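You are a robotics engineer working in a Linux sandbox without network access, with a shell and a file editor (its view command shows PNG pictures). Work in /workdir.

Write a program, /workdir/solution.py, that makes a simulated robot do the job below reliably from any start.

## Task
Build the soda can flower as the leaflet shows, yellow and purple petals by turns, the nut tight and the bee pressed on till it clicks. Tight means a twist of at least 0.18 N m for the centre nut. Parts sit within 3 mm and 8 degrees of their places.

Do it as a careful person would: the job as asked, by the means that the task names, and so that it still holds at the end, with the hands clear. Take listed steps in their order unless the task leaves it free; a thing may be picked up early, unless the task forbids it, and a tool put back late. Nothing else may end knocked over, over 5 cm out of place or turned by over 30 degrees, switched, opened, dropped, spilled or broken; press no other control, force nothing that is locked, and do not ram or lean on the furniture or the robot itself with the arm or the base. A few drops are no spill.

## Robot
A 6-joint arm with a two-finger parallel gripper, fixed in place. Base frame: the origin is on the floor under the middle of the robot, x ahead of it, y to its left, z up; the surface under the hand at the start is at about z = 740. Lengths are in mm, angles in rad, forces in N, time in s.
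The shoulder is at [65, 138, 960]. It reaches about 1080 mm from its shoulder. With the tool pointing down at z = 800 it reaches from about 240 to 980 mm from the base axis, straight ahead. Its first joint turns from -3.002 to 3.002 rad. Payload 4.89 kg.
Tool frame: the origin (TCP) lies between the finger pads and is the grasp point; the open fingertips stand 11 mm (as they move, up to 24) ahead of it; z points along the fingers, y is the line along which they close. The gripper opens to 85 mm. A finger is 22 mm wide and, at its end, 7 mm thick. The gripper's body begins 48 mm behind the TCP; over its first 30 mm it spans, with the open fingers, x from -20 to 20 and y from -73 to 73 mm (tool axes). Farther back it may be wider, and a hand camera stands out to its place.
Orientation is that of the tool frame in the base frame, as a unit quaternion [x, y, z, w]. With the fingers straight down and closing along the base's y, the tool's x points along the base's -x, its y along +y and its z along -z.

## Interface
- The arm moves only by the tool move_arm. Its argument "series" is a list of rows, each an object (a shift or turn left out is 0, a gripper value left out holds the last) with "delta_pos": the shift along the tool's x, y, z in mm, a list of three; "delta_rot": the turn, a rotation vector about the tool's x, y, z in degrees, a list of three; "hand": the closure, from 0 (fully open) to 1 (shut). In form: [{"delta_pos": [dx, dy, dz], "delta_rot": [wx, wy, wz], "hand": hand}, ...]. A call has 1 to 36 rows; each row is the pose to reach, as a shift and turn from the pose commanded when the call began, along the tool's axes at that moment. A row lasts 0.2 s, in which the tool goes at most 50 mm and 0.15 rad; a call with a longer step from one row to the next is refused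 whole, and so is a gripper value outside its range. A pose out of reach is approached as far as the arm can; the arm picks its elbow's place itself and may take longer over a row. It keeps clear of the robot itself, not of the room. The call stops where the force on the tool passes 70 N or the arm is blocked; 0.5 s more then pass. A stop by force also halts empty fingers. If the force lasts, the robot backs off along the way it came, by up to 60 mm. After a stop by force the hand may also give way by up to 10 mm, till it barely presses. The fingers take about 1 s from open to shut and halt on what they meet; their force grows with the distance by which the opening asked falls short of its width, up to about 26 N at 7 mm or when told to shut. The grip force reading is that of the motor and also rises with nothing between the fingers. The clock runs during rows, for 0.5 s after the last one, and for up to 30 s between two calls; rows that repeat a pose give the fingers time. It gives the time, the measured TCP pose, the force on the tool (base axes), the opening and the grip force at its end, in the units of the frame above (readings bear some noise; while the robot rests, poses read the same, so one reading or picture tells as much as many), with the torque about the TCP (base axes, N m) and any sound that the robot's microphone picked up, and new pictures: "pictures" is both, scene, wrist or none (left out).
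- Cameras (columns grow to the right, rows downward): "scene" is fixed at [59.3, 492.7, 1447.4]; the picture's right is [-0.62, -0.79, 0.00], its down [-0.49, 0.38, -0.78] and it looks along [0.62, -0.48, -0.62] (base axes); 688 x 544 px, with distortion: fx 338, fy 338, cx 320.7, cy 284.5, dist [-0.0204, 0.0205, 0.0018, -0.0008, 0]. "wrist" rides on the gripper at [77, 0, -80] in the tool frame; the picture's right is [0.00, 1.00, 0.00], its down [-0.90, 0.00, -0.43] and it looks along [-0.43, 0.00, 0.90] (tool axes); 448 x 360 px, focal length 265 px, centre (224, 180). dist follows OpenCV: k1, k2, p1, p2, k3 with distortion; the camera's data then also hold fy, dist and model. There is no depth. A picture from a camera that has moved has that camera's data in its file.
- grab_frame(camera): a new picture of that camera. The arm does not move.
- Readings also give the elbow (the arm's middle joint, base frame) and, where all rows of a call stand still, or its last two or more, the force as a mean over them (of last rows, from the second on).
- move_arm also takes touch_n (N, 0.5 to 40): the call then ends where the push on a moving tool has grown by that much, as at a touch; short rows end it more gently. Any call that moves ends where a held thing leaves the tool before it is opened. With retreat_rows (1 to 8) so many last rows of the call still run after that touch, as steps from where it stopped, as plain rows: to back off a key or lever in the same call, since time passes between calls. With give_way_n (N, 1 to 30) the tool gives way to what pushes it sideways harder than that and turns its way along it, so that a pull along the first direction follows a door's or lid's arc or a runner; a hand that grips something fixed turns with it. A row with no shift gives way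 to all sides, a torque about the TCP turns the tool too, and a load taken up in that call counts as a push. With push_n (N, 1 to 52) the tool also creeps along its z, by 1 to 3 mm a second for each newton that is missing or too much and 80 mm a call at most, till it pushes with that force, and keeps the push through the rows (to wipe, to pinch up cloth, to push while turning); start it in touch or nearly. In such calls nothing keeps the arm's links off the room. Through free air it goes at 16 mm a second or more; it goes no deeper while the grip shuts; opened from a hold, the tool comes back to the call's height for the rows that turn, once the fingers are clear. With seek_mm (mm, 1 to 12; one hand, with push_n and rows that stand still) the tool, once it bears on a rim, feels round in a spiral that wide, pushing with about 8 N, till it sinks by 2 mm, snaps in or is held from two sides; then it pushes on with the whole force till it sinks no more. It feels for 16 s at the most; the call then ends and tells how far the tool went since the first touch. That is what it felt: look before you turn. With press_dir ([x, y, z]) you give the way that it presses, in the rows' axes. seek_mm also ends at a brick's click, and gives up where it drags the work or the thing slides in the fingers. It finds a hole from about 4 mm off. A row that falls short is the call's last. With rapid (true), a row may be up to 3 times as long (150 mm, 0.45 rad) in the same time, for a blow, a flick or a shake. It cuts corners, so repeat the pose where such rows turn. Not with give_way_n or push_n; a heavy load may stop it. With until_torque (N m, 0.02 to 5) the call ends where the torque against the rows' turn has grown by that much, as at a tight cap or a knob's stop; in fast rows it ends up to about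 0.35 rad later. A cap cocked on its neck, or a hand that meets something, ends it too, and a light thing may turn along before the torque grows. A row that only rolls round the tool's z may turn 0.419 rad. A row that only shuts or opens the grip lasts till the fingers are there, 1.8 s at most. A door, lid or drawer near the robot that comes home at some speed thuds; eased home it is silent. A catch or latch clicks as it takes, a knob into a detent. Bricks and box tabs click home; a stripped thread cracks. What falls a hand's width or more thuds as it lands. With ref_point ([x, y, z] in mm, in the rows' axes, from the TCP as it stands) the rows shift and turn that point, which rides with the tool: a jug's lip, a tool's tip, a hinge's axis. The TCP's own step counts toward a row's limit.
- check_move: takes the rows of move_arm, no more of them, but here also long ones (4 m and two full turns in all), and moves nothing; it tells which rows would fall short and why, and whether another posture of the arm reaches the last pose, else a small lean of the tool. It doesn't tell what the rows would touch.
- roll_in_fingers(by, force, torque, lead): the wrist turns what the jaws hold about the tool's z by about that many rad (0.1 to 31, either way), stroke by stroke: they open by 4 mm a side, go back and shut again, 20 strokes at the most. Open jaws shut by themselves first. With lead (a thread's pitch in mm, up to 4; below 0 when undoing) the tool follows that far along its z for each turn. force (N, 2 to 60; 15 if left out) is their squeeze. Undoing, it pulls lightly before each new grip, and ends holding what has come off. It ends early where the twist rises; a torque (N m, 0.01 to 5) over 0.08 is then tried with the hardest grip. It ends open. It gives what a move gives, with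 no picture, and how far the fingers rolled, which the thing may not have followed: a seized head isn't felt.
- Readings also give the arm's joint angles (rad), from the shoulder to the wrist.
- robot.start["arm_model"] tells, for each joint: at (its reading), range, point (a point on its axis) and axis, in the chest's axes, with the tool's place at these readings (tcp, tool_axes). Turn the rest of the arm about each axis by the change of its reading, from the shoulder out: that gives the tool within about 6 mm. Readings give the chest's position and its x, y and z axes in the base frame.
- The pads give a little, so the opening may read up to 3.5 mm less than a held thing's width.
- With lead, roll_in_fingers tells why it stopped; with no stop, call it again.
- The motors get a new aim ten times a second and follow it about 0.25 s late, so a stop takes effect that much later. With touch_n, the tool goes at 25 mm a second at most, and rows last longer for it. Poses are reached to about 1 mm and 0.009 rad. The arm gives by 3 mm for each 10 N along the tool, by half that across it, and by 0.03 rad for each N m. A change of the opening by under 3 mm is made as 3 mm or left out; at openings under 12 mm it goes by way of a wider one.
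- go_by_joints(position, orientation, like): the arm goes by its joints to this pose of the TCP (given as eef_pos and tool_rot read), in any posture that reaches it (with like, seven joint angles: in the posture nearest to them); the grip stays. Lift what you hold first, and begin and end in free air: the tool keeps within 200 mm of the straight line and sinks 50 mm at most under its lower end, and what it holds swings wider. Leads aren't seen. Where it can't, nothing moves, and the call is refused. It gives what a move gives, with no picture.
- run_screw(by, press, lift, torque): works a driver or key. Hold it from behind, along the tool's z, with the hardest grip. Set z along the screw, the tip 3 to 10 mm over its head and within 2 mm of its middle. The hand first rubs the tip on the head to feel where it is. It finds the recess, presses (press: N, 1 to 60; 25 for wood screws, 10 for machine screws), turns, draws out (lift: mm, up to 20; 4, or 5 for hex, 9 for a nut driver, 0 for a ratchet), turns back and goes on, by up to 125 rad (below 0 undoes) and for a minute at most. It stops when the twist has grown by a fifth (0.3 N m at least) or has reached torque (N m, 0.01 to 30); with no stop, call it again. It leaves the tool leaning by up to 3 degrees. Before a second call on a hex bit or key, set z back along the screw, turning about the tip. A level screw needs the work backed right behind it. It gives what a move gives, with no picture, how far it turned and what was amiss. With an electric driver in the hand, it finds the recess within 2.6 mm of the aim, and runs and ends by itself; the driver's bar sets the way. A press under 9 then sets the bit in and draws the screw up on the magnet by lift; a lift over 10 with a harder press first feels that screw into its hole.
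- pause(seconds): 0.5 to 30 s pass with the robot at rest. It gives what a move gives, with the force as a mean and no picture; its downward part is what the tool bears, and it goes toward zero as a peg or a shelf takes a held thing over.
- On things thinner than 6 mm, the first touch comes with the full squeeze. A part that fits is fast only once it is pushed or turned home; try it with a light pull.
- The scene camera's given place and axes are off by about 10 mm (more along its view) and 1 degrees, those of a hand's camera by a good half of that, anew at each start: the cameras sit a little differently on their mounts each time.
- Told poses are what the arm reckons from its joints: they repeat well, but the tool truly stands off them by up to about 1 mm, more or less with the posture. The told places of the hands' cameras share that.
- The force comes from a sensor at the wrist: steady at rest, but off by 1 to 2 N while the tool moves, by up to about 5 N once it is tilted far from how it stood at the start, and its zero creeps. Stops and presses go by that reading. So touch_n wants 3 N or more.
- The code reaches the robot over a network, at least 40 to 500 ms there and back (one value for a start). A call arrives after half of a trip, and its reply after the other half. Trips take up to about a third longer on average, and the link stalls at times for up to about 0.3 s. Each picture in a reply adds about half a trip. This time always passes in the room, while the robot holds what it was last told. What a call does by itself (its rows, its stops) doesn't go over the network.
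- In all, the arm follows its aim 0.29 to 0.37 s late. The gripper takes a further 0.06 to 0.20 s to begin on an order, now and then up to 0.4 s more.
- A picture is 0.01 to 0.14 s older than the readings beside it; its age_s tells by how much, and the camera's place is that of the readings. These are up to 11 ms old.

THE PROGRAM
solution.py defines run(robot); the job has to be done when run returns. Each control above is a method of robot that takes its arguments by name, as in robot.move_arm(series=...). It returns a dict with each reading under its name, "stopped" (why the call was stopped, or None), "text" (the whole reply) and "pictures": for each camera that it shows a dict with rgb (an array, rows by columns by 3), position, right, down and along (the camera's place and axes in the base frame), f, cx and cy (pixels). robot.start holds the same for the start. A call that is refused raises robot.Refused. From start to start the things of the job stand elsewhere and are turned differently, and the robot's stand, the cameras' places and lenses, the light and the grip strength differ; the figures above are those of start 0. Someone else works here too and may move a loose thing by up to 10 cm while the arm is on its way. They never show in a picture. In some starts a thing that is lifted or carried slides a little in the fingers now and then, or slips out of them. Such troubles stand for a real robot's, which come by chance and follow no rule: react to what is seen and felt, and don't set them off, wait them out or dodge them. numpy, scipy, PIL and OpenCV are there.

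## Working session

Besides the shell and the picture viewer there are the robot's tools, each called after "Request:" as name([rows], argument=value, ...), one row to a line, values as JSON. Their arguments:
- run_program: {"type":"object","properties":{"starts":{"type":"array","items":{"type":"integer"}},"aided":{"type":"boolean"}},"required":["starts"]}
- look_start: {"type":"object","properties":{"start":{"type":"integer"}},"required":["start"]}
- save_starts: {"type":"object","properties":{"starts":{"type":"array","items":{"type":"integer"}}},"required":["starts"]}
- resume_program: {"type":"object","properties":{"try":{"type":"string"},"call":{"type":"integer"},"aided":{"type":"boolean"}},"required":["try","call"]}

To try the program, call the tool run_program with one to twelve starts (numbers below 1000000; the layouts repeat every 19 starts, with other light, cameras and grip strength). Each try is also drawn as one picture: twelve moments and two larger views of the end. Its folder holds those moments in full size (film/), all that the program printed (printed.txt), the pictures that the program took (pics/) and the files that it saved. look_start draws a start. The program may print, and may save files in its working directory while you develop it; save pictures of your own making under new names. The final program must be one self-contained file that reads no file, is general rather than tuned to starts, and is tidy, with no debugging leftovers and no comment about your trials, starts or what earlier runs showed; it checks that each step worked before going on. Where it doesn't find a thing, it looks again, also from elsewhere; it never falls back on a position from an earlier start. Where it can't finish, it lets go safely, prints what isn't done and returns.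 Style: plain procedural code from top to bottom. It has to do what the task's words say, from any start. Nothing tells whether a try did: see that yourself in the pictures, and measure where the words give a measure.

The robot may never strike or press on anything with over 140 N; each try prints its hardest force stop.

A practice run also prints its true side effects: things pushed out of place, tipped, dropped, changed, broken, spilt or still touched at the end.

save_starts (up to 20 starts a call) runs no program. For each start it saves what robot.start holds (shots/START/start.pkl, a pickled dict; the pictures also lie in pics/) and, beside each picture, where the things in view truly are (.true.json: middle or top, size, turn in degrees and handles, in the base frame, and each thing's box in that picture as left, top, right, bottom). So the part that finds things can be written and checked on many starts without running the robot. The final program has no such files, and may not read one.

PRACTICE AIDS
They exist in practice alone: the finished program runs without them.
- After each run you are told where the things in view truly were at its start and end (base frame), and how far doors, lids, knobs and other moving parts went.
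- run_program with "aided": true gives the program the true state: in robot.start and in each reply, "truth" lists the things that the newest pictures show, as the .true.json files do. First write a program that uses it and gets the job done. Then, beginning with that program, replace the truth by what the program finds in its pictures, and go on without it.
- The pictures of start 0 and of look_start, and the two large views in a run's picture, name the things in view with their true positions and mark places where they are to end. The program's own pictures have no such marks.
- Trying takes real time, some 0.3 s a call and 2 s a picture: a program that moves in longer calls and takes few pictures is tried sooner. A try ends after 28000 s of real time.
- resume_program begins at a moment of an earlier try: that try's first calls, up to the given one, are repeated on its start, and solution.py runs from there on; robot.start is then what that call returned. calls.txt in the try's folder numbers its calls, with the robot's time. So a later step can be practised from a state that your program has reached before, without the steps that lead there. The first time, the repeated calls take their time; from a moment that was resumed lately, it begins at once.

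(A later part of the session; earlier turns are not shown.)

```bash
cd /workdir && wc -l src/*.py && cat build.sh
```

```text
   14 src/10_head.py
  191 src/20_motion.py
  196 src/30_vision.py
  200 src/40_parts.py
  133 src/50_survey.py
  232 src/60_plan.py
  355 src/70_actions.py
   81 src/80_run.py
   22 src/exp_survey.py
   14 src/exp_util.py
   74 src/x_dev.py
   46 src/x_exp1.py
   23 src/x_exp2.py
   26 src/x_exp3.py
   13 src/x_exp4.py
 1620 total
#!/bin/bash
cd /workdir; cat src/[0-9]*.py > solution.py; [ "$1" = dev ] && cat src/x_dev.py >> solution.py; python3 -c "import ast;ast.parse(open('solution.py').read())"; wc -l solution.py
```

```bash
cd /workdir && cat src/10_head.py src/20_motion.py src/30_vision.py
```

```text
"""Builds the soda can flower with one arm and its wrist camera.

Lengths are in mm, angles in degrees unless a name says otherwise. A pose is a
pair (position, rotation matrix) in the base frame.
"""
from types import SimpleNamespace

import cv2
import numpy as np
from scipy.optimize import least_squares
from scipy.spatial import cKDTree
from scipy.spatial.distance import cdist
from scipy.spatial.transform import Rotation

# ---------------------------------------------------------------- geometry

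UP = np.array([0.0, 0.0, 1.0])
TOOL_DOWN = np.diag([-1.0, 1.0, -1.0])
CAMERA_AT = np.array([77.0, 0.0, -80.0])
CAMERA_AXES = np.array([[0.0, 1.0, 0.0], [-0.9028, 0.0, -0.43], [-0.43, 0.0, 0.9028]]).T

state = SimpleNamespace()


class Stuck(Exception):
    """The job cannot go on."""


class Setback(Exception):
    """A step did not work, or a thing is not where it was; a new look round may help."""


def unit(v):
    return v / (np.linalg.norm(v, axis=-1, keepdims=True) + 1e-12)


def wrap(angle, period=360.0):
    return (angle + period / 2) % period - period / 2


def turn(vector):
    """Rotation matrix of a rotation vector in degrees."""
    return Rotation.from_rotvec(np.radians(vector)).as_matrix()


def heading(v):
    return np.degrees(np.arctan2(v[1], v[0]))


def spoke(angle):
    """Level unit vectors at these headings."""
    a = np.radians(angle)
    return np.stack([np.cos(a), np.sin(a), 0.0 * a], -1)


def angle_between(a, b):
    return np.degrees(np.arccos(np.clip(unit(a) @ unit(b), -1, 1)))


def level(point, z):
    return np.array([point[0], point[1], z], float)


def apart(a, b):
    return np.hypot(a[0] - b[0], a[1] - b[1])


def attitude(yaw, pitch=0.0, roll=0.0):
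    return turn([0, 0, yaw]) @ turn([0, pitch, 0]) @ turn([roll, 0, 0])


def compose(outer, inner):
    return outer[0] + outer[1] @ inner[0], outer[1] @ inner[1]


def inverse(pose):
    return -pose[1].T @ pose[0], pose[1].T


def shifted(pose, shift):
    return pose[0] + shift, pose[1]


def backed(pose, distance):
    """The tool pose drawn back along its fingers."""
    return shifted(pose, -distance * pose[1][:, 2])


def swing(a, b):
    """The angle between two orientations."""
    return np.degrees(np.arccos(np.clip((np.trace(a.T @ b) - 1) / 2, -1, 1)))


def downward(yaw=0.0, pitch=0.0):
    """Tool pointing down; its camera looks along the heading yaw, raised by pitch."""
    return attitude(yaw, -pitch) @ TOOL_DOWN


def fingertip(gap):
    """How far the fingertips stand ahead of the TCP at this opening."""
    return np.interp(gap, [0, 14, 26, 43, 60, 85], [24.0, 24.1, 23.7, 22.2, 19.0, 11.0])


# ---------------------------------------------------------------- arm

def arm_posture(p, R):
    """First and last joint angle, spare reach, and points along the wrist and forearm."""
    centre = p - 242 * R[:, 2]
    out = centre - state.shoulder
    first = heading(out) - np.degrees(np.arcsin(min(1.0, 133.5 / np.hypot(out[0], out[1]))))
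    side = spoke(first + 90)
    inward = unit(np.cross(side, R[:, 2]))
    last = np.degrees(np.arctan2(np.cross(inward, R[:, 0]) @ R[:, 2], inward @ R[:, 0]))
    knuckle = centre + 100 * inward
    forearm_end = knuckle - 133.5 * side
    span = np.linalg.norm(forearm_end - state.shoulder)
    links = np.array([centre, knuckle, knuckle - 70 * side, forearm_end])
    return first, last, min(812 - span, span - 190), links


def lean_and_yaw(p, R):
    """Splits an orientation into a lean from the vertical and a yaw that the last joint can follow."""
    axis = np.cross(-UP, R[:, 2])
    lean = unit(axis) * angle_between(-UP, R[:, 2])
    yaw = heading((turn(-lean) @ R @ TOOL_DOWN)[:, 0])
    first, last, _, _ = arm_posture(p, R)
    return lean, first - last + wrap(yaw - first + last)


def poses_between(start, end, step=45.0):
    (p0, R0), (p1, R1) = start, end
    lean0, yaw0 = lean_and_yaw(p0, R0)
    lean1, yaw1 = lean_and_yaw(p1, R1)
    sweep = np.linalg.norm(lean1 - lean0) + abs(yaw1 - yaw0)
    count = int(max(1, np.ceil(np.linalg.norm(p1 - p0) / step), np.ceil(sweep / 7.8)))
    return [(p0 + s * (p1 - p0), turn(lean0 + s * (lean1 - lean0)) @ downward(yaw0 + s * (yaw1 - yaw0)))
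            for s in np.arange(1, count + 1) / count]


def tool_pose():
    return np.array(state.reply["eef_pos"], float), Rotation.from_quat(state.reply["tool_rot"]).as_matrix()


def finger_gap():
    return state.reply["finger_gap"]


def take_reply(reply, aim=None):
    """Keeps the reply and follows the commanded pose, which the rows are counted from."""
    state.reply = reply
    p, R = tool_pose()
    if aim is None or reply["stopped"] or np.linalg.norm(p - aim[0]) > 2.5:
        state.aim = (p, R)
    else:
        drift = Rotation.from_matrix(R @ aim[1].T).as_rotvec(degrees=True)
        state.aim = (aim[0] + 0.3 * (p - aim[0]), turn(0.3 * drift) @ aim[1])
    return reply


def run_poses(poses, gap=None, look=False, **options):
    """Drives through the poses; tells whether the arm got to the end."""
    for begin in range(0, len(poses), 36):
        p0, R0 = state.aim
        part = poses[begin:begin + 36]
        rows = [{"delta_pos": (R0.T @ (p - p0)).tolist(),
                 "delta_rot": Rotation.from_matrix(R0.T @ R).as_rotvec(degrees=True).tolist()} for p, R in part]
        if gap is not None:
            for row in rows:
                row["hand"] = float(np.clip(1 - gap / 85, 0, 1))
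        pictures = "wrist" if look and begin + 36 >= len(poses) else "none"
        reply = take_reply(state.robot.move_arm(series=rows, pictures=pictures, **options), part[-1])
        if state.load and "left the tool" in (reply["stopped"] or ""):
            raise Setback("the " + state.load.kind + " slipped out of the fingers")
        if reply["stopped"] or np.linalg.norm(tool_pose()[0] - part[-1][0]) > 8:
            return False
    return True


def move(pose, step=45.0, **options):
    """Straight move of the TCP."""
    poses = poses_between(state.aim, pose, step)
    return run_poses(poses + poses[-1:], **options)


def feel(pose, step=4.5, force=4):
    """Slow straight move that ends at a touch; tells whether it met nothing."""
    return run_poses(poses_between(state.aim, pose, step), touch_n=force)


def settle(pose, point):
    """Brings a point that rides with the tool exactly over its place; the joints stick, so they are eased off and back."""
    move(pose, step=8)
    for attempt in range(10):
        p, R = tool_pose()
        error = level(p + R @ point - pose[0] - pose[1] @ point, 0)
        if np.linalg.norm(error) < 0.28 + 0.02 * attempt:
            break
        run_poses([shifted(pose, (2 + 0.4 * attempt) * unit(error) + 1.5 * UP), pose, pose])


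def set_gap(gap, look=False):
    run_poses([state.aim], gap=gap, look=look)
    return finger_gap()


# ---------------------------------------------------------------- pictures

# Colours as (log red/green, log blue/green, log green), each relative to the table top.
PALETTE = {
    "table": [(0.0, 0.0, 0.1), (0.0, -0.01, -0.35), (0.01, -0.01, -0.8)],
    "white": [(0.11, 0.11, 0.3)],
    "grey": [(0.125, 0.08, -0.15), (0.12, 0.08, -0.5)],
    "wood": [(0.25, -0.17, 0.15), (0.17, -0.06, 0.25), (0.31, -0.33, -0.3), (0.2, -0.42, -0.45)],
    "yellow": [(0.2, -1.2, -0.1), (0.13, -0.62, 0.25)],
    "green": [(-0.62, -0.46, -0.2), (-0.4, -0.25, -0.9), (-0.3, -0.27, 0.0)],
    "purple": [(0.45, 0.65, -0.85), (0.3, 0.42, 0.0)],
    "brown": [(0.35, 0.0, -0.85), (0.25, 0.05, -0.7), (0.26, -0.05, -1.2)],
    "clay": [(0.62, -0.3, -0.2)],
    "black": [(0.12, 0.08, -1.55)],
}
FLAGS = {name: 1 << index for index, name in enumerate([*PALETTE, "dark", "hidden"])}
HIDDEN = FLAGS["hidden"]


def log_colours(rgb):
    red, green, blue = cv2.split(np.log(rgb.astype(np.float32) + 12))
    return cv2.merge([red - green, blue - green, green])


def table_tint(pictures):
    """The commonest greenish tint in the pictures."""
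    tints = np.concatenate([log_colours(rgb[:220:4, ::4]).reshape(-1, 3)[:, :2] for rgb in pictures])
    tint = np.median(tints[(tints[:, 0] < 0) & (tints[:, 1] < 0.05)], 0)
    return np.median(tints[np.linalg.norm(tints - tint, axis=1) < 0.06], 0)


def colour_labels(rgb):
    """Flags each pixel with its nearest colour, and as dark where it is darker than all round it."""
    colours = log_colours(cv2.GaussianBlur(rgb, (0, 0), 0.6))
    colours[..., :2] -= state.tint
    table = np.hypot(colours[..., 0], colours[..., 1]) < 0.06
    colours[..., 2] -= np.percentile(colours[table, 2], 60) if table.sum() > 500 else np.log(170)
    scale = np.float32([1.0, 0.6, 0.25])
    samples = np.float32([sample for name in PALETTE for sample in PALETTE[name]]) * scale
    owner = np.uint16([FLAGS[name] for name in PALETTE for _ in PALETTE[name]])
    nearness = (colours * scale).reshape(-1, 3) @ samples.T - (samples ** 2).sum(1) / 2
    light = cv2.GaussianBlur(rgb.max(2), (0, 0), 0.6)
    dark = light < 0.68 * cv2.morphologyEx(light, cv2.MORPH_CLOSE, disc(13))
    return owner[nearness.argmax(1)].reshape(rgb.shape[:2]) | np.uint16(FLAGS["dark"]) * dark


def take_view(reply):
    """The wrist picture of a reply, with its colour labels and the pose of tool and camera."""
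    picture = reply["pictures"]["wrist"]
    told = np.column_stack([picture["right"], picture["down"], picture["along"]])
    view = SimpleNamespace(p=np.array(reply["eef_pos"], float), R=Rotation.from_matrix(told @ CAMERA_AXES.T).as_matrix(),
                           gap=reply["finger_gap"], f=picture["f"], middle=np.array([picture["cx"], picture["cy"]]),
                           smooth=cv2.GaussianBlur(picture["rgb"].astype(np.float32), (0, 0), 0.7),
                           labels=colour_labels(picture["rgb"]))
    place_camera(view, state.mount)
    half, tip = view.gap / 2, fingertip(view.gap)
    for side in (-1, 1):
        corners = [(x, side * y, z) for x in (-12, 12) for y, z in
                   [(half - 0.7, tip + 1), (half + 8.5, tip + 1), (half + 20, tip - 50), (half - 0.7, tip - 50)]]
        pixels = np.round(project(view, view.p + np.array(corners) @ view.R.T)).astype(np.int32)
        cv2.fillConvexPoly(view.labels, cv2.convexHull(pixels), HIDDEN)
    view.labels[[0, -1]] = view.labels[:, [0, -1]] = HIDDEN
    return view


def place_camera(view, mount):
    """Sets the view's camera by the mount's error: a shift and a turn in the camera's own axes."""
    axes = view.R @ CAMERA_AXES
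    view.eye = view.p + view.R @ CAMERA_AT + axes @ mount[:3]
    view.axes = axes @ turn(mount[3:])


def project(view, points):
    local = (points - view.eye) @ view.axes
    return view.middle + view.f * local[..., :2] / np.maximum(local[..., 2:], 1.0)


def on_level(view, pixels, z):
    """Where the lines of sight through these pixels meet the height z."""
    rays = np.insert((pixels - view.middle) / view.f, 2, 1.0, axis=-1) @ view.axes.T
    return view.eye + rays * (z - view.eye[2]) / np.minimum(rays[..., 2:], -0.05)


def labels_at(view, points):
    pixels = (project(view, points) + 0.5).astype(np.int32)
    rows, columns = view.labels.shape
    return view.labels[pixels[..., 1].clip(0, rows - 1), pixels[..., 0].clip(0, columns - 1)]


def among(labels, names):
    return labels & sum(FLAGS[name] for name in names.split()) > 0


def disc(radius):
    return cv2.getStructuringElement(cv2.MORPH_ELLIPSE, (2 * radius + 1, 2 * radius + 1))


def blobs(view, names, z, least, most):
    """Middles of the patches of these colours that cover so many square mm at the height z."""
    mask = cv2.morphologyEx(among(view.labels, names).astype(np.uint8), cv2.MORPH_OPEN, np.ones((2, 2), np.uint8))
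    found = []
    for contour in cv2.findContours(mask, cv2.RETR_LIST, cv2.CHAIN_APPROX_SIMPLE)[0]:
        if len(contour) > 2 and cv2.contourArea(contour, oriented=True) < 0:
            rim = on_level(view, cv2.convexHull(contour)[:, 0].astype(float), z)
            moments = cv2.moments(rim[:, :2].astype(np.float32))
            if least < moments["m00"] < most:
                found.append([moments["m10"] / moments["m00"], moments["m01"] / moments["m00"], z])
    return found


# ---------------------------------------------------------------- fitting shapes to pictures

def colour_match(marks, positions, rotations, views):
    """For each pose, how well every group of marked points shows its colours: 0 to 1."""
    score = np.ones(len(positions))
    for points, names in marks:
        world = points @ rotations.transpose(0, 2, 1) + positions[:, None]
        labels = np.concatenate([labels_at(view, world) for view in views], 1)
        seen = np.maximum((labels != HIDDEN).sum(1), 0.5 * len(points))
        score *= 0.03 + 0.97 * among(labels, names).sum(1) / seen
    return score ** (1 / len(marks))


def pose_match(marks, pose, views):
    return colour_match(marks, pose[0][None], pose[1][None], views)[0]


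def search_pose(marks, guesses, views, spread, frame=np.eye(3), tries=160):
    """Random search round the best guess; spread holds three shifts and three turns in the frame's axes."""
    positions, rotations = np.array([g[0] for g in guesses]), np.array([g[1] for g in guesses])
    best = colour_match(marks, positions, rotations, views).argmax()
    p, R = positions[best], rotations[best]
    random = np.random.default_rng(0)
    for share in (1.0, 0.7, 0.45, 0.3, 0.18):
        steps = random.normal(size=(tries, 6)) * spread * share
        steps[0] = 0
        steps = (steps.reshape(-1, 3) @ frame.T).reshape(-1, 6)
        scores = colour_match(marks, p + steps[:, :3], turn(steps[:, 3:]) @ R, views)
        step = steps[scores >= max(np.sort(scores)[-8], scores.max() - 0.04)].mean(0)
        p, R = p + step[:3], turn(step[3:]) @ R
    return pose_match(marks, (p, R), views), (p, R)


def edges_near(view, points, tangents, reach):
    """The strongest edge within reach pixels across each point: its pixel, normal and weight."""
    pixels = project(view, points)
    normals = unit(project(view, points + 0.1 * tangents) - pixels)[:, ::-1] * [-1, 1]
    steps = np.arange(-reach - 1, reach + 1.01, 0.25)
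    grid = (pixels[:, None] + normals[:, None] * steps[:, None]).astype(np.float32)
    profile = cv2.remap(view.smooth, grid[..., 0], grid[..., 1], cv2.INTER_CUBIC)
    slope, steps = np.linalg.norm(profile[:, 8:] - profile[:, :-8], axis=2), steps[4:-4]
    peak = (slope * np.exp(-(steps / reach) ** 2 / 2)).argmax(1)
    strength = slope[np.arange(len(peak)), peak]
    crest = (abs(steps - steps[peak][:, None]) <= 1) * np.maximum(slope - 0.6 * strength[:, None], 0) + 1e-9
    offset = (crest * steps).sum(1) / crest.sum(1)
    weight = np.clip((strength - 8) / 35, 0, 1) * (abs(steps[peak]) < reach)
    return pixels + normals * offset[:, None], normals, weight


def visible_outline(outline, pose, view):
    """Points and tangents of the outline, in the base frame, that the fingers leave in view."""
    p, R = pose
    points, tangents = outline(R.T @ (view.eye - p))
    points, tangents = points @ R.T + p, tangents @ R.T
    seen = labels_at(view, points) != HIDDEN
    return points[seen], tangents[seen]


def fit_pose(outline, guess, views, spread, frame=np.eye(3), reaches=(4, 3, 2, 1.5)):
    """Fits the outline to the edges in the views; gives the share of it that lies on an edge, and the pose."""
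    prior = np.kron(np.eye(2), frame) * spread
    x, pose, share = np.zeros(6), guess, 0.0
    for reach in reaches:
        rows, errors, weights = [], [], []
        for view in views:
            points, tangents = visible_outline(outline, pose, view)
            if len(points):
                pixels, normals, weight = edges_near(view, points, tangents, reach)
                here = project(view, points)
                pull = np.stack([((project(view, points + 0.01 * e) - here) * normals).sum(1) * 100 for e in np.eye(3)], 1)
                rows.append(np.hstack([pull, np.radians(np.cross(points - pose[0], pull))]) @ prior)
                errors.append(((pixels - here) * normals).sum(1))
                weights.append(weight)
        if sum(map(len, rows)) < 12:
            return 0.0, guess
        rows, weights = np.vstack(rows), np.concatenate(weights)
        targets = np.concatenate(errors) + rows @ x
        for scale in (reach / 2, reach / 3, reach / 4, reach / 4):
            trust = weights / (1 + ((targets - rows @ x) / scale) ** 2)
            x = np.linalg.solve(rows.T * trust @ rows + np.eye(6), rows.T @ (trust * targets))
        step = prior @ x
        pose = guess[0] + step[:3], turn(step[3:]) @ guess[1]
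        share = np.mean((abs(targets - rows @ x) < 0.9) & (weights > 0.15))
    return share, pose
```

```bash
cd /workdir && cat src/40_parts.py src/50_survey.py
```

```text
# ---------------------------------------------------------------- shapes of the parts
# A ring part's origin is the middle of its underside. A petal's origin is the foot of its
# knob, with z up the knob and x towards the blade.

TABLE_Z, STEM_TOP, HUB_THICK, SLOT_RADIUS, DOME_HOLE = 740.0, 934.0, 14.0, 44.0, 13.0
KNOB_RADIUS, KNOB_HEIGHT = 6.27, 16.45
TAB = np.array([4.77, 2.4, -11.7])
TAB_END = TAB * UP

# Blades as stations along x, with the half width and the height of the edge there.
PETAL_BLADE = ([7, 14, 22, 30, 38, 46, 54, 60, 65, 68], [5.1, 7.7, 11.6, 14.5, 16.05, 15.7, 13.2, 9.5, 5.3, 2.2],
               [3.1, 5.85, 8.45, 11.05, 13.2, 14.9, 15.85, 16.3, 16.5, 16.5])
LEAF_BLADE = ([14, 22, 30, 38, 46, 54, 60, 65], [6.5, 9.9, 12.6, 14.0, 13.6, 10.7, 7.4, 3.3],
              [4.4, 6.7, 8.8, 10.8, 12.8, 13.3, 13.6, 13.4])
SEPAL_BLADE = [13, 18, 23, 28, 33], [5.3, 6.6, 7.2, 6.9, 5.1], [3.8, 4.7, 5.7, 6.5, 6.8]


def ring(radius, z, count=12, first=0.0):
    return radius * spoke(first + np.arange(count) * 360 / count) + z * UP


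def arms(radii, z, count):
    return np.vstack([ring(radius, z, count) for radius in radii])


def arc(radius, z, angles):
    return radius * spoke(angles) + z * UP, spoke(angles + 90)


def circle(radius, z, count=28):
    return arc(radius, z, np.arange(count) * 360 / count)


def flanks(radius, heights, eye):
    """The two sides of an upright cylinder as the eye sees them."""
    aside = np.degrees(np.arccos(min(1.0, radius / np.hypot(eye[0], eye[1]))))
    points = np.array([radius * spoke(heading(eye) + s * aside) + z * UP for s in (-1, 1) for z in heights])
    return points, np.tile(UP, (len(points), 1))


def joined(*curves):
    return np.vstack([c[0] for c in curves]), np.vstack([c[1] for c in curves])


def blade(xs, across, margin=0.0, form=PETAL_BLADE):
    """Points on a blade; across runs from -1 to 1."""
    stations, halves, heights = form
    return np.array([[x, a * (np.interp(x, stations, halves) + margin), np.interp(x, stations, heights)]
                     for x in xs for a in across])


def knob_rims(eye):
    far_top = arc(KNOB_RADIUS, KNOB_HEIGHT, heading(-eye) + np.linspace(-70, 70, 11))
    return joined(far_top, arc(KNOB_RADIUS, 0.0, heading(eye) + np.linspace(-60, 60, 7)))


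def knob_outline(eye):
    return joined(knob_rims(eye), flanks(KNOB_RADIUS, np.linspace(3, 15, 7), eye))


def tab_outline(eye):
    """The tab's two outer edges and the lower end of the face that is turned to the eye, as far as the knob leaves them in sight."""
    corners = np.array([TAB * (x, y, 0) for x in (-1, 1) for y in (-1, 1)])
    corners = corners[np.argsort(np.cross(unit(eye), unit(eye - corners))[:, 2])]
    sides = [corner + z * UP for corner in corners[[0, -1]] for z in np.linspace(-10.5, -5, 6)]
    near = TAB * np.sign(eye) * ((1, 0, 0) if abs(eye[0]) > abs(eye[1]) else (0, 1, 0))
    along = np.cross(UP, unit(near))
    points = np.array(sides + [near + TAB_END + s * along * TAB for s in np.linspace(-0.5, 0.5, 9)])
    passing = points - (eye - points) * points[:, 2:] / np.maximum(eye[2] - points[:, 2:], 1e-6)
    seen = np.hypot(passing[:, 0], passing[:, 1]) > KNOB_RADIUS + 0.8
    return points[seen], np.array([UP] * 12 + [along] * 9)[seen]


def blade_edges(xs, form=PETAL_BLADE):
    behind, points, ahead = (blade(xs + step, (-1, 1), 0.0, form) for step in (-2, 0, 2))
    return points, unit(ahead - behind)


def collar_outline(form, count, height):
    """The top of a collar and the edges of the blades round it."""
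    points, tangents = blade_edges(np.arange(form[0][0], form[0][-1], 4.0), form)
    blades = [(points @ attitude(yaw).T, tangents @ attitude(yaw).T) for yaw in np.arange(count) * 360 / count]
    return joined(*blades, circle(9, height), circle(4.4, height - 1, 16))


def petal_outline(eye):
    return joined(blade_edges(np.linspace(10, 64, 19)), knob_outline(eye))


def held_petal_outline(eye):
    """What shows of a petal between the fingers: the tab, the knob's rims and the blade's point."""
    return joined(tab_outline(eye), knob_rims(eye), blade_edges(np.linspace(54, 66, 5)))


def slot_outline(index):
    out, along = spoke(36 * index), spoke(36 * index + 90)
    points = [(SLOT_RADIUS + r) * out + s * 2.75 * along for r in (-3, -1, 1, 3) for s in (-1, 1)]
    points += [(SLOT_RADIUS + r) * out + s * along for r in (-5.3, 5.3) for s in (-0.8, 0.8)]
    return np.array(points) + (HUB_THICK - 0.9) * UP, np.array([out] * 8 + [along] * 4)


def hub_outline(eye, free=range(10)):
    points, tangents = circle(54.65, HUB_THICK, 20)
    return joined((points - 4 * tangents, tangents), (points + 4 * tangents, tangents), *map(slot_outline, free))


def wing_points(grow, count):
    a = np.radians(np.arange(count) * 360 / count)
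    return np.vstack([np.column_stack([-1.0 + grow * 7.0 * np.cos(a), side * (12.2 + grow * 10.8 * np.sin(a)),
                                       27.4 + 0 * a]) for side in (-1, 1)])


def bee_outline(eye):
    points = wing_points(1.0, 20)
    tangents = np.vstack([np.roll(wing, 1, 0) - np.roll(wing, -1, 0) for wing in np.split(points, 2)])
    return points, unit(tangents)


def stand_outline(eye):
    return joined(circle(66.0, 54.0, 48), circle(57.0, 53.0, 32))


def stem_outline(eye):
    top = STEM_TOP - TABLE_Z
    return joined(flanks(4.0, top - np.arange(2, 11, 2), eye), arc(4.0, top - 0.8, heading(-eye) + np.linspace(-80, 80, 13)))


KNOB_MARKS = np.vstack([ring(3.5, z, 4) for z in (4, 9, 14)])
ANY_BUT = {name: " ".join(other for other in PALETTE if other != name) for name in PALETTE}


def hub_marks(free):
    """The hub's colours on the stem, with knobs in all but the free slots."""
    mouths = [(SLOT_RADIUS + r) * spoke(36 * index) + (HUB_THICK - 0.5) * UP + s * spoke(36 * index + 90)
              for index in free for r in (-3, 0, 3) for s in (-1.5, 1.5)]
    knobs = [point + SLOT_RADIUS * spoke(36 * index) + HUB_THICK * UP for index in range(10) if index not in free
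             for point in ring(4.5, KNOB_HEIGHT - 1, 6)]
    return [(np.array(mouths + knobs), ANY_BUT["wood"] + " dark")]


def petal_marks(colour):
    return [(KNOB_MARKS, "brown black"),
            (blade((14, 20, 27, 34, 41, 48, 54), (-0.7, -0.25, 0.25, 0.7)), colour + " white"),
            (blade((16, 24, 32, 40, 48, 56, 63), (-1, 1), 3.5), ANY_BUT[colour].replace("white", ""))]


# marks: groups of points with the colours they show. seeds: colours, height and area of the patch
# that gives a part away. period: the turn after which it looks the same. width, opening, tips: how
# it is gripped. bulk: spheres (x, y, z, radius) that cover it.
SHAPES = {
    "spacer": SimpleNamespace(
        marks=[(ring(7, 16), "wood yellow"), (ring(1.2, 15, 4), "dark"), (ring(19, 8), "table")],
        outline=lambda eye: joined(circle(8.5, 16), circle(4.4, 15, 16)), seeds=[("wood yellow", 9, 120, 700)],
        period=0, height=16, width=16.5, opening=34, tips=5, bulk=[(0, 0, 8, 11)]),
    "leaves": SimpleNamespace(
        marks=[(np.array([(s * x, y, 7) for s in (-1, 1) for x in (30, 40, 50) for y in (-6, 0, 6)]), "green white"),
               (ring(1.2, 11, 4), "dark"),
               (np.array([(x, s * y, 7) for s in (-1, 1) for x, y in ((-45, 21), (-18, 16), (0, 19), (18, 16), (45, 21))]), "table")],
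        outline=lambda eye: collar_outline(LEAF_BLADE, 2, 12), seeds=[("green white", 8, 1500, 4200)],
        period=180, height=12, width=17.9, opening=34, tips=4, bulk=[(x, 0, 6, 14) for x in range(-56, 57, 16)]),
    "calyx": SimpleNamespace(
        marks=[(arms((17, 23, 29), 9, 5), "green white"), (ring(1.2, 15, 4), "dark"),
               (np.vstack([ring(30, 9, 5, 36), ring(48, 9, 10)]), "table")],
        outline=lambda eye: collar_outline(SEPAL_BLADE, 5, 16), seeds=[("green white", 9, 1500, 4800)],
        period=72, height=16, width=17.7, opening=30, tips=9, bulk=[(*point, 13) for point in arms((10, 28), 6, 5)]),
    "hub": SimpleNamespace(
        marks=[(np.vstack([ring(28, 14), ring(46, 14, 10, 18)]), "wood yellow white"),
               (arms((42, 44, 46), 13.5, 10), "dark"), (ring(66, 7, 16), ANY_BUT["wood"])],
        outline=hub_outline, seeds=[("wood white", 12, 7500, 13000)],
        period=36, height=26, width=26, opening=42, tips=16, bulk=[(*point, 7) for point in arms((24, 37, 48), 7, 20)] + [(0, 0, 13, 14)]),
    "dome": SimpleNamespace(
        marks=[(arms((9, 17), 14, 8), "white grey"), (ring(1.2, 13.6, 4), "dark"), (ring(35, 8, 16), "table")],
        outline=lambda eye: joined(circle(4.4, 13.6), circle(21.5, 16)), seeds=[("white grey", 12, 1100, 3200)],
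        period=0, height=16, width=52, opening=68, tips=6, bulk=[(*point, 13) for point in ring(15, 8, 6)]),
    "nut": SimpleNamespace(
        marks=[(ring(10, 14), "brown"), (ring(1.2, 13.5, 4), "dark"), (ring(23, 8, 16), "table")],
        outline=lambda eye: joined(circle(13.7, 14, 36), circle(4.2, 14, 16)), seeds=[("brown black", 9, 450, 1300)],
        period=0, height=14, width=27.5, opening=44, tips=3.5, bulk=[(0, 0, 7, 15)]),
    "bee": SimpleNamespace(
        marks=[(wing_points(0.55, 8), "white grey"), (ring(1.8, 21, 5) + [11.6, 0, 0], "dark"),
               (ring(1.8, 21, 5) + [-9.5, 0, 0], "yellow wood"), (ring(34, 20, 16), "table")],
        outline=bee_outline, seeds=[("white yellow", 26, 120, 1300)],
        period=360, height=29, width=47.6, opening=66, tips=12, bulk=[(0, y, 22, 12) for y in (-13, 0, 13)] + [(0, 0, 8, 10)]),
    "stand": SimpleNamespace(
        marks=[(ring(62, 54, 24), "clay brown"), (arms((25, 45), 52, 8), "grey")],
        outline=stand_outline, seeds=[("clay", 50, 11000, 20000)], period=0,
        bulk=[(*point, 14) for z in (14, 40) for point in arms((25, 52), z, 20)] + [(0, 0, z, 5) for z in range(60, 191, 10)]),
}
for colour in ("yellow", "purple"):
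    SHAPES[colour] = SimpleNamespace(
        marks=petal_marks(colour), outline=petal_outline, seeds=[(colour, 22, 250, 2200)], period=360, width=12.7, opening=21,
        tips=6.5, bulk=[(0, 0, 9, 8), (0, 0, -6, 6)] + [(*point, 6) for point in blade(range(16, 68, 10), (-0.6, 0.6))])
# A petal on its side shows little more than knob and tab from above.
SHAPES["lying"] = SimpleNamespace(
    **{**vars(SHAPES["yellow"]), "seeds": [("wood", 15, 40, 330), ("brown", 15, 80, 400)], "outline": lambda eye: joined(knob_outline(eye), tab_outline(eye)),
       "marks": [(KNOB_MARKS, "brown black"), (np.array([(x, 0, z) for x in (-2.5, 2.5) for z in (-9, -6, -3)]), "wood"),
                 (np.array([(x, 0, z) for x in (-13, 13) for z in (-10, -4, 13, 19)] + [(0, 0, 26)]), "table"),
                 (np.array([(x, 0, z) for x in (-9, 9) for z in (-10, -6)] + [(0, 0, -17)]), ANY_BUT["wood"])]})


# ---------------------------------------------------------------- finding the parts

CELL = 6.0
GRID = np.stack(np.meshgrid(np.arange(180, 1230, CELL), np.arange(-860, 600, CELL), [TABLE_Z], indexing="ij"), -1)[:, :, 0]
NEEDED = {"stand": 1, "hub": 1, "spacer": 3, "leaves": 2, "calyx": 1, "dome": 1, "nut": 1, "bee": 1, "yellow": 5, "purple": 5}
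PETALS = ("yellow", "purple")
FLAT = np.array([1.0, 1.0, 0.0, 0.0, 0.0, 1.0])


def cell_of(point):
    index = np.round((np.asarray(point)[:2] - GRID[0, 0, :2]) / CELL).astype(int)
    return tuple(np.clip(index, 0, np.array(GRID.shape[:2]) - 1))


def morph(mask, operation, radius):
    return cv2.morphologyEx(mask.astype(np.uint8), operation, disc(round(radius / CELL))) > 0


def map_table(views):
    """Maps where the table is, where it is bare, and where wood, paper or something big stands on it."""
    labels = np.array([labels_at(view, GRID) for view in views])
    seen = np.maximum((labels != HIDDEN).sum(0), 1)
    bare = morph(among(labels, "table").sum(0) > 0.2 * seen, cv2.MORPH_OPEN, 6)
    _, patches, stats, _ = cv2.connectedComponentsWithStats(bare.astype(np.uint8))
    bare = patches == 1 + stats[1:, cv2.CC_STAT_AREA].argmax()
    corners = cv2.boxPoints(cv2.minAreaRect(cv2.findNonZero(bare.astype(np.uint8))))
    top = cv2.fillConvexPoly(np.zeros(bare.shape, np.uint8), np.round(corners).astype(np.int32), 1) > 0
    covered = top & ~morph(bare, cv2.MORPH_OPEN, 12)
    big = morph(morph(covered, cv2.MORPH_OPEN, 80), cv2.MORPH_DILATE, 36) & covered
    wood = sum(among(labels_at(view, GRID + 19 * UP), "wood") for view in views) > 0.55 * seen
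    state.table = SimpleNamespace(top=top, bare=bare, big=big, wood=wood, white=among(labels, "white grey").sum(0) > 0.5 * seen)


def views_of(point, views, count):
    """The nearest views that show the point and what is round it."""
    showing = [view for view in views if np.mean(labels_at(view, point + ring(25, 0, 6)) != HIDDEN) > 0.8]
    return sorted(showing, key=lambda view: np.linalg.norm(view.eye - point))[:count]


def seeds_for(kind, views):
    """Places on the table where patches of the part's colours lie."""
    near_table = morph(state.table.bare, cv2.MORPH_DILATE, 72) & ~state.table.big
    seeds = []
    for names, height, least, most in SHAPES[kind].seeds:
        points = np.array([point for view in views for point in blobs(view, names, TABLE_Z + height, least, most)
                           if near_table[cell_of(point)] and angle_between(view.eye - point, UP) < 50])
        while len(points):
            near = np.linalg.norm(points[:, None] - points, axis=2) < 8 + np.sqrt(least) / 6
            group = near[near.sum(1).argmax()]
            seeds.append(points[group].mean(0))
            points = points[~group]
    return seeds


def middle_of(kind, pose):
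    """The point of a part that its patch of colour is centred on."""
    return pose[0] + pose[1] @ ([38, 0, 12] if kind in PETALS else [0, 0, 2] if kind == "lying" else [0, 0, 0])


def search_part(kind, seed, views):
    """The best match for a part near the seed, from the colours alone."""
    shape = SHAPES[kind]
    if kind in PETALS:
        turns = [(attitude(yaw, pitch), z) for yaw in range(0, 360, 12) for pitch, z in ((3, 31), (4, 22), (22, 10), (42, -2))]
        spread = [2.5, 2.5, 2.5, 5, 5, 4]
    elif kind == "lying":
        turns = [(attitude(yaw, 0, 90), 14) for yaw in range(0, 360, 15)]
        spread = [2, 2, 0.5, 0, 0, 6]
    else:
        turns = [(attitude(yaw), 0) for yaw in np.arange(0, shape.period or 1, 3 if kind == "hub" else 12)]
        spread = [3, 3, 0, 0, 0, 5 if shape.period else 0]
    guesses = [(level(seed, TABLE_Z + z) + shift - middle_of(kind, (0, R)), R)
               for R, z in turns for shift in [0 * UP, *ring(4.5, 0, 6), *ring(9, 0, 10)]]
    return search_pose(shape.marks, guesses, views, spread)


def measure_part(kind, pose, views):
    """Fits a loose part to the views; gives how sure the fit is, and the pose."""
    shape = SHAPES[kind]
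    if kind in PETALS:
        spread = [4, 4, 3, 5, 5, 6]
    else:
        spread = [4, 4, 0.3, 0.01, 0.01, 6 if shape.period else 0.01]
    share, pose = fit_pose(shape.outline, pose, views, spread, reaches=(3, 2, 1.5))
    return pose_match(shape.marks, pose, views) ** 2 * (0.5 + 0.5 * share), pose


def find_parts(kind, views, least, count=4):
    """All parts of a kind that the views show, the surest first; each is fitted to so many views."""
    found = []
    for seed in seeds_for(kind, views):
        near = views_of(seed, views, count)
        score, pose = search_part(kind, seed, near) if near else (0, None)
        if score ** 2 > least:
            score, pose = measure_part(kind, pose, near)
            found.append(SimpleNamespace(kind=kind, score=score, pose=pose))
    parts = []
    for part in sorted(found, key=lambda part: -part.score):
        if part.score > least and all(apart(middle_of(kind, part.pose), middle_of(kind, other.pose)) > 18 for other in parts):
            parts.append(part)
    return parts


# ---------------------------------------------------------------- calibration

def calibrate(views, hub):
    """Finds how the camera really sits on the hand from the hub's slots, seen from all sides."""
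    def hub_pose(x):
        return hub.pose[0] + [x[6], x[7], 0.0], turn([0, 0, x[8]]) @ hub.pose[1]

    points, tangents = hub_outline(UP)
    sightings = []
    for view in views:
        score, pose = search_part("hub", hub.pose[0], [view])
        share, (p, R) = fit_pose(hub_outline, pose, [view], [5, 5, 15, 1, 1, 3], reaches=(2.5, 2, 1.5))
        if score > 0.6 and share > 0.6:
            R = R @ turn([0, 0, -36 * round(heading(hub.pose[1].T @ R[:, 0]) / 36)])
            pixels, normals, weight = edges_near(view, points @ R.T + p, tangents @ R.T, 1.5)
            sightings.append((view, pixels, normals, weight * (labels_at(view, points @ R.T + p) != HIDDEN)))

    def misfit(x):
        p, R = hub_pose(x)
        errors = [x[:6] / [8, 8, 12, 0.7, 0.7, 0.7]]
        for view, pixels, normals, weight in sightings:
            place_camera(view, x[:6])
            errors.append(((project(view, points @ R.T + p) - pixels) * normals).sum(1) * weight)
        return np.concatenate(errors)

    result = least_squares(misfit, np.r_[state.mount, 0, 0, 0], loss="soft_l1", f_scale=0.5)
    state.mount, hub.pose = result.x[:6], hub_pose(result.x)
    return len(sightings), np.median(abs(result.fun))
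```

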